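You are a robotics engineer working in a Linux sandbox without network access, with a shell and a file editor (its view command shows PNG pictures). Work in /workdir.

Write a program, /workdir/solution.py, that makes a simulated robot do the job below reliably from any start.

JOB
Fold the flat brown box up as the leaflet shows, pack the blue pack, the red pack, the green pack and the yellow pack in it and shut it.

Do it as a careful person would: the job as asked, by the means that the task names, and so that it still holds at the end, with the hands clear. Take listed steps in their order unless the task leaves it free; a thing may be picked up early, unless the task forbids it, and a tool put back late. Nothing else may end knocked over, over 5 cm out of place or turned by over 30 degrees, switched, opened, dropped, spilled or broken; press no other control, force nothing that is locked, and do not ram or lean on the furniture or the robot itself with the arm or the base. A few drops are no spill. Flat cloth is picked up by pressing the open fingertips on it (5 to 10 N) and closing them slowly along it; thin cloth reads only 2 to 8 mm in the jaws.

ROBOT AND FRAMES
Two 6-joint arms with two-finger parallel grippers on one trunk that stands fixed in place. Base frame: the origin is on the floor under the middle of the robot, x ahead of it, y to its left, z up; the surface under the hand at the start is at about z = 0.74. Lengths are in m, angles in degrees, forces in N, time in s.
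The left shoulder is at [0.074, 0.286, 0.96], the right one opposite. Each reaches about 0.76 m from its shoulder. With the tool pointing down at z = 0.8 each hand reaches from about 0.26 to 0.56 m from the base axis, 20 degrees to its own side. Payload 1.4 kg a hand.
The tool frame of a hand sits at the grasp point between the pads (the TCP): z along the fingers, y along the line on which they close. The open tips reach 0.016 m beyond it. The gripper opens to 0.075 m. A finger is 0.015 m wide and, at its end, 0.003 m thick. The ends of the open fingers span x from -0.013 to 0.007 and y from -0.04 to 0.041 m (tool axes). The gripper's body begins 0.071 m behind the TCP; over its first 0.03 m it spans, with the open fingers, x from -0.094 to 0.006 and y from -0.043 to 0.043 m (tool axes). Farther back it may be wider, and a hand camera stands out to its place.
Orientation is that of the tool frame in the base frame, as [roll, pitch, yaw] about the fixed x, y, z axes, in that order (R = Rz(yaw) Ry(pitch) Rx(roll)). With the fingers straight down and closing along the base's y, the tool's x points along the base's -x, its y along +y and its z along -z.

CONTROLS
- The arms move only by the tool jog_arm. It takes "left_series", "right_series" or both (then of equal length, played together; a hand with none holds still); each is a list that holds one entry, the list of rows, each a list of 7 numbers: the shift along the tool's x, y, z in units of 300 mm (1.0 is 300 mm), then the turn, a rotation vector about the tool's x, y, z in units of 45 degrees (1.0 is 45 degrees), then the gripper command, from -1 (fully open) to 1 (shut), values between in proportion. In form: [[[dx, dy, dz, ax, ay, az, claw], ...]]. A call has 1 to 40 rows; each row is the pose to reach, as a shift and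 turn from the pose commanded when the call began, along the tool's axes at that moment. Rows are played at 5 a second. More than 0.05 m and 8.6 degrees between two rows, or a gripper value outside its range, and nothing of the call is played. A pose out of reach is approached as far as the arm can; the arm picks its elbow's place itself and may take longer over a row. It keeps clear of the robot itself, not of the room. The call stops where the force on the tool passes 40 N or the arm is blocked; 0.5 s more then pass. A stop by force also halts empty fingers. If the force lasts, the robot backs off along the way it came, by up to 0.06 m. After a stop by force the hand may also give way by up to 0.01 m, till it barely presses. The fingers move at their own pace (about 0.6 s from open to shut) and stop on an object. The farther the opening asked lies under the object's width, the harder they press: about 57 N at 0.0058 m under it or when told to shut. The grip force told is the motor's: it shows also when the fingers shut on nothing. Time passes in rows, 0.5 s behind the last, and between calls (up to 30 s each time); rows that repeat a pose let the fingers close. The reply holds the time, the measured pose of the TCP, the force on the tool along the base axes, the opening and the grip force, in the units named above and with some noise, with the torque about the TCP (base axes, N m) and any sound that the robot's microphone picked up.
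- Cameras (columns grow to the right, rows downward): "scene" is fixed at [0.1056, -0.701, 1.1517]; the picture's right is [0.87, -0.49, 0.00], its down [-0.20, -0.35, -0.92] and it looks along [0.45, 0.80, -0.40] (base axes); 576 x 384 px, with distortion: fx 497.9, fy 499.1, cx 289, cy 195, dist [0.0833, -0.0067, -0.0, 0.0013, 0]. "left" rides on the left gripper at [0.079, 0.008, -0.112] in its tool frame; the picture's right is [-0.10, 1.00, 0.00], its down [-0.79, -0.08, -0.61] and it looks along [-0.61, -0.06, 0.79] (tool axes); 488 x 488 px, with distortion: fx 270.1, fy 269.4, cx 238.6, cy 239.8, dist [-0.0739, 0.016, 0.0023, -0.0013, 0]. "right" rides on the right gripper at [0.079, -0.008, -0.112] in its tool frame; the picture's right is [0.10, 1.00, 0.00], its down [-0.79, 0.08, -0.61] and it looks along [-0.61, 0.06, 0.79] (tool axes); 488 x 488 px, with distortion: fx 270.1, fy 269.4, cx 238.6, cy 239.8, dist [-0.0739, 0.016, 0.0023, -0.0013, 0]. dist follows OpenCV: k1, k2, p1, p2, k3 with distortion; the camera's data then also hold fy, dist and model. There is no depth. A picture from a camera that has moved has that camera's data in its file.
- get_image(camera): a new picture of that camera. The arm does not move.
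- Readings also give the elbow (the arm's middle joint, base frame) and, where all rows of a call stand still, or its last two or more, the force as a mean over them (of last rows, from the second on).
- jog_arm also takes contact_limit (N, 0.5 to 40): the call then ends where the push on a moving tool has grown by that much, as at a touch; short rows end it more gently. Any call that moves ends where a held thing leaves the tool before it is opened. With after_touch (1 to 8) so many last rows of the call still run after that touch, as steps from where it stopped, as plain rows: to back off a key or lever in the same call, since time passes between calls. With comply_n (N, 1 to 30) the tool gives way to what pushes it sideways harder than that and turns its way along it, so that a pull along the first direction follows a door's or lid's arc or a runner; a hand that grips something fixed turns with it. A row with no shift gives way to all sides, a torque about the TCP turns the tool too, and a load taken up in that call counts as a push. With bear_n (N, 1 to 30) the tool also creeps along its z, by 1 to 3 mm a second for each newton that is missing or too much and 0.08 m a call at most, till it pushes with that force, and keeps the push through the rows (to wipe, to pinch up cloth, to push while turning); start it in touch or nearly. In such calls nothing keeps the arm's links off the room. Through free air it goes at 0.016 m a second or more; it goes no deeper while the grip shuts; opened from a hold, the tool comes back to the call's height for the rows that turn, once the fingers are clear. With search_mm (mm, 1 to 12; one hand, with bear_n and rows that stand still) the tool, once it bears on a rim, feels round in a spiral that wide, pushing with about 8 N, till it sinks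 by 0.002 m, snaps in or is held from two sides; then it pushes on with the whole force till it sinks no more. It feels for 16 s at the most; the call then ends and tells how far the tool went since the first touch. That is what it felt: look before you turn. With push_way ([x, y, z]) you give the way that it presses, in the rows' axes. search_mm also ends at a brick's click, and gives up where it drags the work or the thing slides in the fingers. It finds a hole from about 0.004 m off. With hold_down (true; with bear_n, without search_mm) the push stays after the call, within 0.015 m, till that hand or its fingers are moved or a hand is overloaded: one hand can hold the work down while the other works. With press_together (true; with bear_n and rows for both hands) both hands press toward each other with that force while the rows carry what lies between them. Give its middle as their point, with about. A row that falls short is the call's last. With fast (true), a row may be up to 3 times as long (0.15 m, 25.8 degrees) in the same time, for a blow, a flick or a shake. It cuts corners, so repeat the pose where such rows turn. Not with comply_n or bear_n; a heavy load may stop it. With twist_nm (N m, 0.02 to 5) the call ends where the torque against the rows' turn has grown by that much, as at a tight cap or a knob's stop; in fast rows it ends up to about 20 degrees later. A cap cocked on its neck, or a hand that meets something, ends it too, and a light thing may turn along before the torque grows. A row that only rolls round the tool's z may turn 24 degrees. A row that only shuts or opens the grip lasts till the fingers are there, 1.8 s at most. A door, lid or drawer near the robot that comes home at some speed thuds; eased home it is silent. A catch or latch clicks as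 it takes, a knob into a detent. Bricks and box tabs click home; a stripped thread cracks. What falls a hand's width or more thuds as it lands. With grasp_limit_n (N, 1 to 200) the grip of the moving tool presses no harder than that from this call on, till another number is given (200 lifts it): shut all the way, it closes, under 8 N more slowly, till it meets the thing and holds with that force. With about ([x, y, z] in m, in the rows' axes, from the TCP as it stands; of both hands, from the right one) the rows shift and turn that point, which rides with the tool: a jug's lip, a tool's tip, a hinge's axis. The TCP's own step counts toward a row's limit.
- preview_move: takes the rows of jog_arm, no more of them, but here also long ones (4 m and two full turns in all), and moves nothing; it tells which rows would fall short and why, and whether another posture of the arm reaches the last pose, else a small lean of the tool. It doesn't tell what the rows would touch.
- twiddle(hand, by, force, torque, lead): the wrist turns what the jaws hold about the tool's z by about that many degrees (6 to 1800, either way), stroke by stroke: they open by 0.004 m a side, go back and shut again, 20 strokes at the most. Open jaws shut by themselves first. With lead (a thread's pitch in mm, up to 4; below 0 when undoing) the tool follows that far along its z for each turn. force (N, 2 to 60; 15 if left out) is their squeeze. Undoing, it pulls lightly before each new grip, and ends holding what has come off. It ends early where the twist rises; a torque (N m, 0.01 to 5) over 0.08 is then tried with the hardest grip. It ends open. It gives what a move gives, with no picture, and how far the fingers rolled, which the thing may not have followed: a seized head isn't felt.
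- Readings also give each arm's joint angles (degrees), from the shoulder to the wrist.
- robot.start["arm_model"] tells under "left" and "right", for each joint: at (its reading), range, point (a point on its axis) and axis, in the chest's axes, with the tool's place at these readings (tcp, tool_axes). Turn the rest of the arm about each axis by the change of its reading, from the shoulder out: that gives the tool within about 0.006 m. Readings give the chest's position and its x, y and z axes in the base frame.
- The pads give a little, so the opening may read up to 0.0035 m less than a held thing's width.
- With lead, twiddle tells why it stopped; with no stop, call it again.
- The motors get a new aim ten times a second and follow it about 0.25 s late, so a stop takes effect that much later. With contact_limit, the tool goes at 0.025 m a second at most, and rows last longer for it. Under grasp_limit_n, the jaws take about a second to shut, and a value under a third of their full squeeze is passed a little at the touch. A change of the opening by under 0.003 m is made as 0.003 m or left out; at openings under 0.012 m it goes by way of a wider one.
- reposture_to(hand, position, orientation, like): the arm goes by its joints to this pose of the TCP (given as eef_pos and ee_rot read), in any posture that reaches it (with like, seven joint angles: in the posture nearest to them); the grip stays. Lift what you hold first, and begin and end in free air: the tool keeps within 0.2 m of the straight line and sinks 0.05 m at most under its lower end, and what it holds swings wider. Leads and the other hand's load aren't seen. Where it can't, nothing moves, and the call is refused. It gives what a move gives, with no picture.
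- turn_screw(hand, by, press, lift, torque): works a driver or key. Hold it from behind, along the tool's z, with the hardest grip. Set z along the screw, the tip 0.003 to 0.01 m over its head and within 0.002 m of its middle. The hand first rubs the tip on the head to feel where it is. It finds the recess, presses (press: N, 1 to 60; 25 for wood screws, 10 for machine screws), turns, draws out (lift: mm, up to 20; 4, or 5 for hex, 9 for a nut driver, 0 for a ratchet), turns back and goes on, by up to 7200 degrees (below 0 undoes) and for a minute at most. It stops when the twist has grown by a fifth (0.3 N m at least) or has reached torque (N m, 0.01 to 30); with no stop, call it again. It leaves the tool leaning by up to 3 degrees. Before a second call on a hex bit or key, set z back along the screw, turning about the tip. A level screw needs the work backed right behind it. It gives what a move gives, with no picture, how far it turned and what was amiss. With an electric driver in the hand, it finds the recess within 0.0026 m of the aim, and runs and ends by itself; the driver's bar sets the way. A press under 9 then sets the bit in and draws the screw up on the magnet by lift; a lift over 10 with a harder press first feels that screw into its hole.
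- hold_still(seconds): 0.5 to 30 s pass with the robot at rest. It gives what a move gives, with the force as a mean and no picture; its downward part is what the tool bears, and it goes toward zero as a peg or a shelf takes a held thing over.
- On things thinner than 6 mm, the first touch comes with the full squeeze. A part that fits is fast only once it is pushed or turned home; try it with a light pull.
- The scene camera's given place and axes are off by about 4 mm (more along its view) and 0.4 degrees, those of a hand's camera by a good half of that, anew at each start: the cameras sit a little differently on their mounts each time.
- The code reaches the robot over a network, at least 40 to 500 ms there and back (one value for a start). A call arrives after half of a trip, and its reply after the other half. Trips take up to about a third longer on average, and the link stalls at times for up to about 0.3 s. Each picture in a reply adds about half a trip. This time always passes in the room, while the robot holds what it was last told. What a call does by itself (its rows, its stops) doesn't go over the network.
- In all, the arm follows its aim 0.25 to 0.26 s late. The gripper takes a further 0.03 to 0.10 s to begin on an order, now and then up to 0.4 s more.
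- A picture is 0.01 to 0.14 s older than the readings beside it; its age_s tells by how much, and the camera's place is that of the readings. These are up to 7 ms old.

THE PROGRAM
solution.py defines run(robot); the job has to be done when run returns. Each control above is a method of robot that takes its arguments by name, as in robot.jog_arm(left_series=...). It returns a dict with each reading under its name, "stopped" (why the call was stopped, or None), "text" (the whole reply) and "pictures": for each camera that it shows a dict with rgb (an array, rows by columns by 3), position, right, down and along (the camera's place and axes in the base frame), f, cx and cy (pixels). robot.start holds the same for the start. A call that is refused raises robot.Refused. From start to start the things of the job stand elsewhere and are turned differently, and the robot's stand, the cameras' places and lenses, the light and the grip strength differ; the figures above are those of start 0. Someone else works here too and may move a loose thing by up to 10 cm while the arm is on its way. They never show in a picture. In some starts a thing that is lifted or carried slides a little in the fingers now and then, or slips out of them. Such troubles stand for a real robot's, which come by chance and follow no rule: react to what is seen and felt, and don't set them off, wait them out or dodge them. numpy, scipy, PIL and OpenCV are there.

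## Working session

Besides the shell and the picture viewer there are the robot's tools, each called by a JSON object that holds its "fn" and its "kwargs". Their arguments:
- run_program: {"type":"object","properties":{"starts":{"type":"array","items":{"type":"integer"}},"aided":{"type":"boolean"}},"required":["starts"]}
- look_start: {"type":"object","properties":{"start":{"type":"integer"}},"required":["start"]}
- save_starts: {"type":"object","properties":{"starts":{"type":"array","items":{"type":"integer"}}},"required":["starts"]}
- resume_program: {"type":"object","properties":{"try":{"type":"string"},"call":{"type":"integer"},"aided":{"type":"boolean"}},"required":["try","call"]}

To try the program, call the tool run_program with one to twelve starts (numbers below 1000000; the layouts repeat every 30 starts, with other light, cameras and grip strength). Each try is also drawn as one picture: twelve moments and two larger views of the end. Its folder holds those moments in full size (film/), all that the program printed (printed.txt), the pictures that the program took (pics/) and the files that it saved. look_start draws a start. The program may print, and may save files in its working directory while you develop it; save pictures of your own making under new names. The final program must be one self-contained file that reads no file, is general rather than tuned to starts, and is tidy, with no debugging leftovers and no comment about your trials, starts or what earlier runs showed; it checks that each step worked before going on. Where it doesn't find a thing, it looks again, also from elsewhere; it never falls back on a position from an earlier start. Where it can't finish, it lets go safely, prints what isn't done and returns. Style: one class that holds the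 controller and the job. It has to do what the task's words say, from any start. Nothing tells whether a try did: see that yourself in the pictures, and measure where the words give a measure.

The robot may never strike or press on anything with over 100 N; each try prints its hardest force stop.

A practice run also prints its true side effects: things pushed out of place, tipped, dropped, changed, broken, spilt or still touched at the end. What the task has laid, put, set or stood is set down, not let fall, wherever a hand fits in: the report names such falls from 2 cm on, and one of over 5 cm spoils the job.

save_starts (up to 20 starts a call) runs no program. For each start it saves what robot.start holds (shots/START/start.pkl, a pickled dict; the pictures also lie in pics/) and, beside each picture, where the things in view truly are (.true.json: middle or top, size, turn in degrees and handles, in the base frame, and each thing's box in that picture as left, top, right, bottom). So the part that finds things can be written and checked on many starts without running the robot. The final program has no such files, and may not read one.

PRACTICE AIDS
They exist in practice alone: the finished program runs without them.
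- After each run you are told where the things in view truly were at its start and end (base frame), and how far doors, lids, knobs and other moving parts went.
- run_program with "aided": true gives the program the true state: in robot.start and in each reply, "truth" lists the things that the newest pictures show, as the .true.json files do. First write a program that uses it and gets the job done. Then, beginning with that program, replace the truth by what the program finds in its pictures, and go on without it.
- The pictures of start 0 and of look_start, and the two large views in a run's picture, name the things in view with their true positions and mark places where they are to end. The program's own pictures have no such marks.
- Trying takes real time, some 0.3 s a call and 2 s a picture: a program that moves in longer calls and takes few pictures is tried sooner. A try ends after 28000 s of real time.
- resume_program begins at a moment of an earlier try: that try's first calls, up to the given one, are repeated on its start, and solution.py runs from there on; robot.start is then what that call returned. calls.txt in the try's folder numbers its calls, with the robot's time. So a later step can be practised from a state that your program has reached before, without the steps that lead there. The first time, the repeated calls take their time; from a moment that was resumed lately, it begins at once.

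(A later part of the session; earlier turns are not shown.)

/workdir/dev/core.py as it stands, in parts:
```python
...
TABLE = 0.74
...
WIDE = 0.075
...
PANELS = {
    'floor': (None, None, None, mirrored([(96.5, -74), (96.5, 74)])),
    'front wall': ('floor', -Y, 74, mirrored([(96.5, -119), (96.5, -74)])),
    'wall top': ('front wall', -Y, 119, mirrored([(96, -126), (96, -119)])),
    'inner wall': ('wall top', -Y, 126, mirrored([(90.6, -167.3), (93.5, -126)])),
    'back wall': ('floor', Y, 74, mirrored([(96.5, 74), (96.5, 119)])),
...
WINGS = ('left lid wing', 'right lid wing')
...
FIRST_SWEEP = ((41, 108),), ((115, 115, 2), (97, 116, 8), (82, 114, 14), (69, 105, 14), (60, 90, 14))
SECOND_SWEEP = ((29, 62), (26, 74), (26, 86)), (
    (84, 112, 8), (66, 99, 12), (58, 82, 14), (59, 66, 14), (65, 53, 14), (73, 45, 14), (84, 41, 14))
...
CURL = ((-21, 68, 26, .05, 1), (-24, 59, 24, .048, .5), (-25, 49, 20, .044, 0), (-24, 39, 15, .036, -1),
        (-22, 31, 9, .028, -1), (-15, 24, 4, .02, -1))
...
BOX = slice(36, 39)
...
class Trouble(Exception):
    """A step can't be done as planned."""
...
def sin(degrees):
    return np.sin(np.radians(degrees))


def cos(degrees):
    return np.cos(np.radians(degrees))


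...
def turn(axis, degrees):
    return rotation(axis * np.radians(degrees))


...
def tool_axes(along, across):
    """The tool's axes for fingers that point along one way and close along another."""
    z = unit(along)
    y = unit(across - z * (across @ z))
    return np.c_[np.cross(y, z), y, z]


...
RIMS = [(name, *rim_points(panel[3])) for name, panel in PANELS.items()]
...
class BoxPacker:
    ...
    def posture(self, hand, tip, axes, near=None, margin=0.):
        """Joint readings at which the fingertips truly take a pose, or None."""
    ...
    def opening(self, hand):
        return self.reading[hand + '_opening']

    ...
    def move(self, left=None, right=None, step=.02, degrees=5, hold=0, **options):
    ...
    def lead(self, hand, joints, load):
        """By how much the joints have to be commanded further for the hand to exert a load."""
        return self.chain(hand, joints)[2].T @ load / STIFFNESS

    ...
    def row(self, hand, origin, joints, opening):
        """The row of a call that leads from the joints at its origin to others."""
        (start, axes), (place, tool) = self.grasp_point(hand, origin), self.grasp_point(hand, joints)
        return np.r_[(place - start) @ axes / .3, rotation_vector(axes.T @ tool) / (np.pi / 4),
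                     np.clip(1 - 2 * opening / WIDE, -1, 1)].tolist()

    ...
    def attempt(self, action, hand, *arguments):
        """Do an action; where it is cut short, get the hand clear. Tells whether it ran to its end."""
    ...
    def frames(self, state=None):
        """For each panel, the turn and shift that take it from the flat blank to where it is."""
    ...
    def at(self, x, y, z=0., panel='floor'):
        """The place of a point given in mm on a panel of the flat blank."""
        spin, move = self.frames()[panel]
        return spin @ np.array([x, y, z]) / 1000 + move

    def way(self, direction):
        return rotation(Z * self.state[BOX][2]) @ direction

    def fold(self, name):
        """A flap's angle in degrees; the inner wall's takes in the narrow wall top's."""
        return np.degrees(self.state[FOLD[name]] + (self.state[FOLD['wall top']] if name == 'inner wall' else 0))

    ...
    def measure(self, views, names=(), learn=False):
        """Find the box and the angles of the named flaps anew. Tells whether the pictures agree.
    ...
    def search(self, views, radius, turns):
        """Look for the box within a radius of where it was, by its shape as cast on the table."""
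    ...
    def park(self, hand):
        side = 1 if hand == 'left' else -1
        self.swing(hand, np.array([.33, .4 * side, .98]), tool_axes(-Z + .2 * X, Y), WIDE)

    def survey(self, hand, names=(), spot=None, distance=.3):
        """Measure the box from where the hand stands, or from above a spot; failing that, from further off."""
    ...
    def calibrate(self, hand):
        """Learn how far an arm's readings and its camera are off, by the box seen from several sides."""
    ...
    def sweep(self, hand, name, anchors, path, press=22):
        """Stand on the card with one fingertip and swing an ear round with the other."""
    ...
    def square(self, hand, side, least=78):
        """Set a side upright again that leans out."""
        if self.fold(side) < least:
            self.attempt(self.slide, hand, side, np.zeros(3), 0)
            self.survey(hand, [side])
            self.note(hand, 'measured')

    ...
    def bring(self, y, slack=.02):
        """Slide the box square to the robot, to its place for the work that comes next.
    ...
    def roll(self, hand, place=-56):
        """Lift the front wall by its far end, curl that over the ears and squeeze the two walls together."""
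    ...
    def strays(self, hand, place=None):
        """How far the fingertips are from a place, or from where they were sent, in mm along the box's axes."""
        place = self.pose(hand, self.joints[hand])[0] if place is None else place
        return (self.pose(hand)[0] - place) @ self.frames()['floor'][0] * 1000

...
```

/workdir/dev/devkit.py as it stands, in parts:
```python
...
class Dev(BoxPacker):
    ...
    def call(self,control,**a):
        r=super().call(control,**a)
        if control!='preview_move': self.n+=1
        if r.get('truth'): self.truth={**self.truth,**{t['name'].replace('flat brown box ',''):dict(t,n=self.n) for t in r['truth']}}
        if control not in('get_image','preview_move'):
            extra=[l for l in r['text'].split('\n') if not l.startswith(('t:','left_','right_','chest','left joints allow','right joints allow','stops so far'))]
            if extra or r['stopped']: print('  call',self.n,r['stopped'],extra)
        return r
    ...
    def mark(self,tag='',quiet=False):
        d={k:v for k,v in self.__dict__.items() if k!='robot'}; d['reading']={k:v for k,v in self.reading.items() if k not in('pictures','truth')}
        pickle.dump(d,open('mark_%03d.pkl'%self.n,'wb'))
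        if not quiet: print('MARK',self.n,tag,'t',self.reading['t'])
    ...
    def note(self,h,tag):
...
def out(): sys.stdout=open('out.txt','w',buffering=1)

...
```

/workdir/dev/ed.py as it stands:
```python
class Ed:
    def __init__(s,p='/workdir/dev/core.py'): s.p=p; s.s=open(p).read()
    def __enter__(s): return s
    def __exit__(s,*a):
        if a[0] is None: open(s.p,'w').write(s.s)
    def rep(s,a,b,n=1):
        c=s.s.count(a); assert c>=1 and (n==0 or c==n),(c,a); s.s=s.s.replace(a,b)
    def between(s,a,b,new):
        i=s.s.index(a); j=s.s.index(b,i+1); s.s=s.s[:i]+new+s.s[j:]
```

View /workdir/v/a.png

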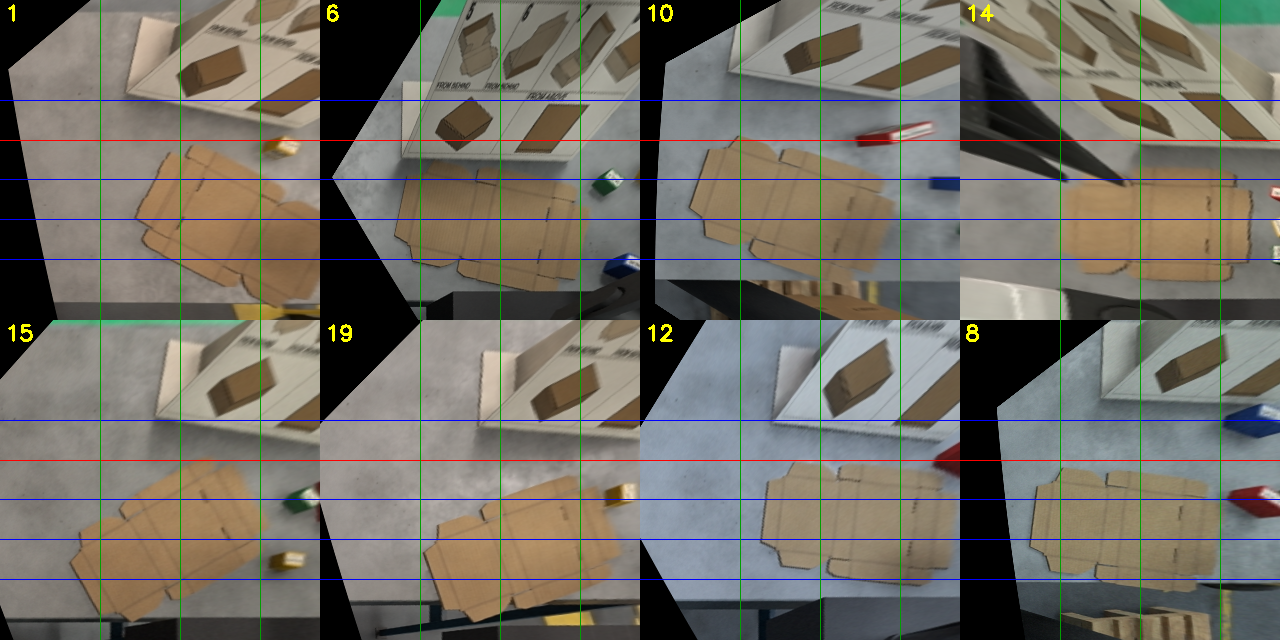

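```bash
cd /workdir; cat > solution.py <<'EOF'
import sys; sys.path.insert(0,'/workdir/dev')
from devkit import *
def run(robot):
    out(); b=Dev(robot)
    b.park('left'); b.park('right')
    def cmd(h,tip,axes,load):
        j=b.posture(h,tip,axes)
        if j is None: raise Trouble
        return j+b.lead(h,j,np.r_[load,0,0,0][:6])
    def wp(lean,place,out,up,tilt,width,push=0.,press=0.):
        outward=b.way(-Y); across=cos(tilt)*outward-sin(tilt)*Z
        axes=turn(across,np.interp(tilt,(10,40),(lean,min(lean,20))))@tool_axes(-sin(tilt)*outward-cos(tilt)*Z,-across)
        force=-push*outward-press*Z
        return b.at(place,-74-out,up)+across*width/2,axes,np.r_[force,np.cross(-across*width/2,force)]
    def ok(r,w,l=None):
      try:
        a={'right_series':[[b.row('right',b.sent['right'],cmd('right',r[0]+Z*.03-Y*.1,r[1],np.zeros(6)),w),b.row('right',b.sent['right'],cmd('right',*r),w)]]}
        if l: a['left_series']=[[b.row('left',b.sent['left'],cmd('left',l[0]+Z*.03+Y*.1,l[1],np.zeros(3)),.04),b.row('left',b.sent['left'],cmd('left',*l),.04)]]
      except Trouble: return ' R'
      t=b.call('preview_move',**a)['text']
      m=re.search(r'short by ([\d.]+)',t)
      return ('%2.0f'%(float(m[1])*1e3) if m else 'XX') if 'fall short' in t else ' .'
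    for bx,by in ((.43,.19),(.43,.15),(.41,.19),(.41,.15),(.39,.15),(.39,.11),(.45,.17)):
        b.state[BOX]=bx,by,0
        for lean,place in ((35,-56),(28,-56),(20,-56),(12,-56),(28,-40)):
            s=' '.join(ok(wp(lean,place,*c,p),c[3]) for c,p in ((CURL[3],15),(CURL[3],20),(CURL[5],8),(CURL[5],15)))
            sq=wp(lean,place,-7,15,0,.009,0,12); res=[]
            for ll,x in ((8,55),(14,65),(8,75)):
                axes=turn(b.way(X),-ll)@turn(Z,-20)@tool_axes(-Z,b.way(X))
                res.append(ok(sq,.009,(b.at(x,-76,51),axes,-30*Z)))
            spot=b.at(-12,25,7); way=b.way(Y)
            axes=tool_axes(-cos(40)*Z-sin(40)*way,np.cross(way,Z))
            print(bx,by,'lean',lean,place,'curl',s,'| sq',ok(sq,.009),'press',*res,'| pin',ok(wp(lean,place,*CURL[5],15),.02,(spot,axes,24*(.06*X-Z))))
EOF
```

```text
(no output)
```

{"fn": "run_program", "kwargs": {"starts": [26], "aided": true}}

```text
start 26: the program ran to its end; ended at 74 s after 317 calls; force stops 0; side effects: none; picture: runs/083_start26/film.png
truly, at the start (base frame, m): flat brown box middle [0.54, 0.18, 0.741], turned 30.0 degrees; blue pack middle [0.749, -0.097, 0.755], turned 84.0 degrees; flat brown box inside top [0.539, 0.182, 0.743], turned 30.0 degrees; red pack middle [0.411, -0.072, 0.754], turned -83.0 degrees; green pack middle [0.597, -0.142, 0.75], turned 157.0 degrees; yellow pack middle [0.66, -0.031, 0.749], turned -105.0 degrees; flat brown box left back ear middle [0.389, 0.205, 0.741], turned to 0.0 degrees (shut 90.0, open 0.0); flat brown box left lid wing middle [0.351, 0.293, 0.741], turned to 0.0 degrees (shut 90.0, open 0.0); flat brown box left side middle [0.436, 0.121, 0.741], turned to 0.0 degrees (shut 90.0, open 0.0);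 flat brown box back wall middle [0.492, 0.265, 0.741], turned to -0.0 degrees (shut 90.0, open 0.0); flat brown box lid middle [0.447, 0.344, 0.741], turned to -0.0 degrees (shut 90.0, open 0.0); flat brown box lid flap middle [0.404, 0.42, 0.741], turned to 0.0 degrees (shut 90.0, open 0.0); flat brown box left front ear middle [0.486, 0.035, 0.741], turned to -0.0 degrees (shut 90.0, open 0.0); flat brown box right back ear middle [0.596, 0.323, 0.741], turned to 0.0 degrees (shut 90.0, open 0.0); flat brown box front wall middle [0.588, 0.096, 0.741], turned to -0.0 degrees (shut 90.0, open 0.0); flat brown box right lid wing middle [0.54, 0.4, 0.741], turned to 0.0 degrees (shut 90.0, open 0.0)
truly, at the end (base frame, m): flat brown box middle [0.54, 0.18, 0.741], turned 30.0 degrees; blue pack middle [0.749, -0.097, 0.755], turned 84.0 degrees; flat brown box inside top [0.539, 0.182, 0.743], turned 30.0 degrees; red pack middle [0.411, -0.072, 0.754], turned -83.0 degrees; green pack middle [0.597, -0.142, 0.75], turned 157.0 degrees; yellow pack middle [0.66, -0.031, 0.749], turned -105.0 degrees; flat brown box lid flap middle [0.404, 0.42, 0.741], turned to 0.0 degrees (shut 90.0, open 0.0); flat brown box left lid wing middle [0.351, 0.293, 0.741], turned to 0.0 degrees (shut 90.0, open 0.0); flat brown box lid middle [0.447, 0.344, 0.741], turned to -0.0 degrees (shut 90.0, open 0.0); flat brown box left back ear middle [0.389, 0.205, 0.741], turned to 0.0 degrees (shut 90.0, open 0.0); flat brown box right lid wing middle [0.54, 0.4, 0.741], turned to 0.0 degrees (shut 90.0, open 0.0); flat brown box back wall middle [0.492, 0.265, 0.741], turned to -0.0 degrees (shut 90.0, open 0.0); flat brown box right back ear middle [0.596, 0.323, 0.741], turned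 to 0.0 degrees (shut 90.0, open 0.0); flat brown box left side middle [0.436, 0.121, 0.741], turned to 0.0 degrees (shut 90.0, open 0.0); flat brown box right side middle [0.644, 0.239, 0.741], turned to 0.0 degrees (shut 90.0, open 0.0)
truly, parts that move: flat brown box left back ear turns from 90 (shut) to 0 (open) degrees: 0 at the start, 0 to 0 on the way, 0 at the end; flat brown box left lid wing turns from 90 (shut) to 0 (open) degrees: 0 at the start, 0 to 0 on the way, 0 at the end; flat brown box left side turns from 90 (shut) to 0 (open) degrees: 0 at the start, 0 to 0 on the way, 0 at the end; flat brown box back wall turns from 90 (shut) to 0 (open) degrees: -0 at the start, -0 to -0 on the way, -0 at the end; flat brown box lid turns from 90 (shut) to 0 (open) degrees: -0 at the start, -0 to -0 on the way, -0 at the end; flat brown box lid flap turns from 90 (shut) to 0 (open) degrees: 0 at the start, 0 to 0 on the way, 0 at the end; flat brown box left front ear turns from 90 (shut) to 0 (open) degrees: -0 at the start, -0 to -0 on the way, -0 at the end; flat brown box right back ear turns from 90 (shut) to 0 (open) degrees: 0 at the start, 0 to 0 on the way, 0 at the end
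```

```bash
cd /workdir; cat runs/083_start26/out.txt; tail -5 runs/083_start26/printed.txt
```

```text
0.43 0.19 lean 35 -56 curl  .  .  .  . | sq  . press  .  .  . | pin  .
0.43 0.19 lean 28 -56 curl  .  .  .  . | sq  . press  .  .  . | pin  .
0.43 0.19 lean 20 -56 curl  .  .  .  . | sq  . press 60  .  . | pin  .
0.43 0.19 lean 12 -56 curl  .  .  .  . | sq  . press 90 104 72 | pin  .
0.43 0.19 lean 28 -40 curl  .  .  .  . | sq  . press  .  .  . | pin  .
0.43 0.15 lean 35 -56 curl  . 17  .  . | sq  . press  .  .  . | pin  .
0.43 0.15 lean 28 -56 curl  .  .  .  . | sq  . press  .  .  . | pin  .
0.43 0.15 lean 20 -56 curl  .  .  .  . | sq  . press 60  .  . | pin  .
0.43 0.15 lean 12 -56 curl  .  .  .  . | sq  . press  . 73 80 | pin  .
0.43 0.15 lean 28 -40 curl  .  .  .  . | sq  . press  .  .  . | pin  .
0.41 0.19 lean 35 -56 curl 27 59  . 23 | sq  . press  .  .  . | pin 22
0.41 0.19 lean 28 -56 curl  . 25  .  . | sq  . press  .  .  . | pin  .
0.41 0.19 lean 20 -56 curl  .  .  .  . | sq  . press 57  .  . | pin  .
0.41 0.19 lean 12 -56 curl  .  .  .  . | sq  . press 81 99 69 | pin  .
0.41 0.19 lean 28 -40 curl  .  .  .  . | sq  . press  .  .  . | pin  .
0.41 0.15 lean 35 -56 curl 32 62  . 28 | sq  . press  .  .  . | pin 27
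0.41 0.15 lean 28 -56 curl  . 30  .  . | sq  . press  .  .  . | pin  .
0.41 0.15 lean 20 -56 curl  .  .  .  . | sq  . press 57  .  . | pin  .
0.41 0.15 lean 12 -56 curl  .  .  .  . | sq  . press  . 70 79 | pin  .
0.41 0.15 lean 28 -40 curl  .  .  .  . | sq  . press  .  .  . | pin  .
0.39 0.15 lean 35 -56 curl 82 103 59 83 | sq 73 press 73 73 73 | pin 84
0.39 0.15 lean 28 -56 curl 55 78  6 50 | sq 29 press 25 25 26 | pin 50
0.39 0.15 lean 20 -56 curl  7 37  .  . | sq  . press 59  .  . | pin  .
0.39 0.15 lean 12 -56 curl  .  .  .  . | sq  . press 74 63 76 | pin  .
0.39 0.15 lean 28 -40 curl  9 40  .  . | sq  . press  .  .  . | pin  .
0.39 0.11 lean 35 -56 curl 81 101 59 81 | sq 73 press 73 73 73 | pin 83
0.39 0.11 lean 28 -56 curl 56 74  9 50 | sq 29 press 28 28 29 | pin 51
0.39 0.11 lean 20 -56 curl 12 38  .  . | sq  . press 56  .  . | pin  .
0.39 0.11 lean 12 -56 curl  .  .  .  . | sq  . press 76 65 77 | pin  .
0.39 0.11 lean 28 -40 curl 14 43  .  3 | sq  . press  .  .  . | pin  .
0.45 0.17 lean 35 -56 curl  .  .  .  . | sq  . press  .  .  . | pin  .
0.45 0.17 lean 28 -56 curl  .  .  .  . | sq  . press  .  .  . | pin  .
0.45 0.17 lean 20 -56 curl  .  .  .  . | sq  . press 62  .  . | pin  .
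0.45 0.17 lean 12 -56 curl  .  .  .  . | sq  . press 93 80 75 | pin  .
0.45 0.17 lean 28 -40 curl  .  .  .  . | sq  . press  .  .  . | pin  .
```

```bash
cd /workdir; ./t 081_start17 'fold the wings' 8 150 '^ est'; cd dev; cat > /tmp/e.py <<'EOF'
from ed import Ed
with Ed() as e:
    e.rep("    def settle(self, hand):",'''    def await_fingers(self, hand):
        for _ in range(4):
            before = self.opening(hand)
            self.move(**{hand: (None,)}, hold=1)
            if abs(self.opening(hand) - before) < .0015:
                return

    def grip(self, hand, force):
        self.move(**{hand: (None, None, 0)}, hold=7, grasp_limit_n=force)
        self.await_fingers(hand)

    def settle(self, hand):''')
    e.rep("self.move(**{hand: (None, None, 0)}, hold=7, grasp_limit_n=30)","self.grip(hand, 30)")
    e.rep("self.move(**{hand: (None, None, 0)}, hold=9, grasp_limit_n=10)","self.grip(hand, 10)")
    e.rep("""                  step=.012, hold=1, grasp_limit_n=12)
        self.note(hand, 'down')
        self.move(**{hand: (None, None, 0)}, hold=8)""","""                  step=.012, hold=1)
        self.note(hand, 'down')
        self.grip(hand, 12)""")
    e.rep("""        self.move(**{hand: ways}, hold=5, degrees=7, grasp_limit_n=squeeze)
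""","""        self.move(**{hand: ways}, hold=2, degrees=7, grasp_limit_n=squeeze)
        self.await_fingers(hand)
""")
    # headroom
    e.rep("""        distance += .07 * ('lid' in self.bent)
""","""        frames = self.frames()
        top = max((points @ frames[name][0].T + frames[name][1])[:, 2].max() for name, points, _ in RIMS)
        top = TABLE + .186 if 'lid' in self.bent else min(top, TABLE + .186)
        distance = max(distance, (top + .155 - target[2]) / .93)
""")
    e.rep("""        for radius, angle in ((.02, 6), (.15, 45), (.25, 180)):
            self.search(views, radius, range(-angle, angle + 1, 3))
            if self.measure(views, learn=True):
                return
""","""        for radius, angle in ((.02, 6), (.15, 45), (.25, 180)):
            before = self.state.copy()
            self.search(views, radius, range(-angle, angle + 1, 3))
            if self.measure(views, learn=True):
                return
            self.state = before
""")
    # stations
    e.rep("self.clicks, self.station = 0, None","self.clicks, self.station, self.flat_station = 0, None, None")
    e.rep("def bring(self, y, slack=.02):","def bring(self, x, y, slack=.02):")
    e.rep("shift = np.array([self.station, y, TABLE]) - self.at(0, 0)","shift = np.array([x, y, TABLE]) - self.at(0, 0)")
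    e.rep("self.bring(.19, .012)","self.bring(self.station, .19, .012)",2)
    e.rep("self.bring(.19, .015)","self.bring(self.station, .19, .015)")
    e.rep("self.bring(.3)","self.bring(self.flat_station, .3)",2)
    e.rep("""        self.station = min(self.state[BOX][0], .43)
""","""        free = max(self.at(x, y)[0] for _, _, _, outline in PANELS.values() for x, y in outline)
        self.flat_station = min(self.state[BOX][0], .43)
        self.station = np.clip(free - .115, self.flat_station, .43)
""")
    e.rep("""        for wing in WINGS:
            self.crease""","""        self.bring(self.flat_station, .2, .04)
        for wing in WINGS:
            self.crease""")
    e.rep("""            self.park('left')
            self.calibrate('right')
            self.park('right')
            self.mark('before roll')""","""            if 'front wall' not in self.bent:
                self.park('left')
                self.calibrate('right')
                self.park('right')
            self.mark('before roll')""")
    e.rep("def roll(self, hand, place=-56):","def roll(self, hand, place=-51):")
    e.rep("np.interp(tilt, (10, 40), (35, 20))","np.interp(tilt, (10, 40), (28, 20))")
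    e.rep("""            self.move(right=(None, None, gap, -12 * Z), hold=6, grasp_limit_n=7)
            self.move(right=(None, None, 0), hold=10)
""","""            self.move(right=[(None, None, None, -6 * Z), (None, None, gap)], hold=6, grasp_limit_n=7)
            self.move(right=[(None, None, None, -9 * Z), (None, None, 0, -12 * Z)], hold=10)
""")
    # ears
    e.between("    def fold_ear(","    def square(",'''    def fold_ear(self, hand, name, goal=72):
        side, end = PANELS[name][:2]
        outward, shift = PANELS[side][1], np.zeros(3)
        for _ in range(6):
            if self.fold(name) > goal:
                return
            self.square(hand, side, 78 if self.fold(name) < 32 else 66)
            if self.fold(name) < 32:
                out = max(45 * cos(self.fold(side)) - 6, 0) * np.array([1, .5, 0])
                anchors, path = FIRST_SWEEP[0] + out[:2], FIRST_SWEEP[1] + np.outer((1, .7, .5, .3, .3), out)
            else:
                anchors, path = SECOND_SWEEP
                path = path[int(self.fold(name) > 65):None if goal > 80 else 6]
            self.attempt(self.sweep, hand, name, anchors, path, shift)
            self.survey(hand, [name], outward * 70 + end * 65 + Z * 40, .21)
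            self.note(hand, 'measured')
        if self.fold(name) < goal - 8:
            raise Trouble('the %s does not stay folded in' % name)

''')
    e.rep('''    def sweep(self, hand, name, anchors, path, press=22):
        """Stand on the card with one fingertip and swing an ear round with the other."""
''','''    def sweep(self, hand, name, anchors, path, shift, press=22):
        """Stand on the card with one fingertip and swing an ear round with the other.

        The hand aims off by shift, which is brought up to date by how far it slips towards the robot.
        """
''')
    e.rep("return (stand + across * width / 2 + Z * lift, axes, width,","return (stand + shift + across * width / 2 + Z * lift, axes, width,")
    e.rep("""        self.note(hand, 'swept')
""","""        self.note(hand, 'swept')
        slip = -self.strays(hand)[0] / 1000
""")
    e.rep("""(None, None, WIDE)]}, hold=2)

    def fold_ear""","""(None, None, WIDE)]}, hold=2)
        shift[0] = np.clip(slip - .007, 0, .008)

    def fold_ear""")
    e.rep("""                if self.fold(ear) < 83:
""","""                if self.fold(ear) < 79:
""")
EOF
PYTHONPATH=/workdir/dev python3 /tmp/e.py && python3 -c "import core" && cd .. && ./mk2 '' '' 'top|lifted|squeezed|over|folded|entered' ''
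```

```text
===== fold the wings and the flap
 TROUBLE 323 a move was cut short: stopped in row 28 (left hand): the arm was blocked
 326 true 0.431 0.174 -2 IW 101 LFE 90 WT 78 LLW 31 FW 90 LS 89 LBE 87 RFE 90 RS 89 RBE 86
top 329 l tip [-63.6 199.4 3.3] err [15.3 -0.6 -15.9] F [-6. -0. 28.] w 11.2 N 0.1
 330 true 0.431 0.174 -2 IW 101 LFE 90 LLW 161 LS 89 LBE 87 RS 89 RBE 86
 333 true 0.431 0.174 -2 IW 101 LFE 90 WT 78 LLW 81 FW 90 LS 89 LBE 87 RFE 90 RS 89 RBE 86
closed 335 l tip [-52.1 198.6 4.1] err [3.7 -1.4 -2.7] F [-7. -0. 28.] w 18.2 N 0.0
flat 336 l tip [-52.7 198.5 2.7] err [3.5 -1.5 -2.9] F [-6. -1. 25.] w 18.0 N 0.1
```

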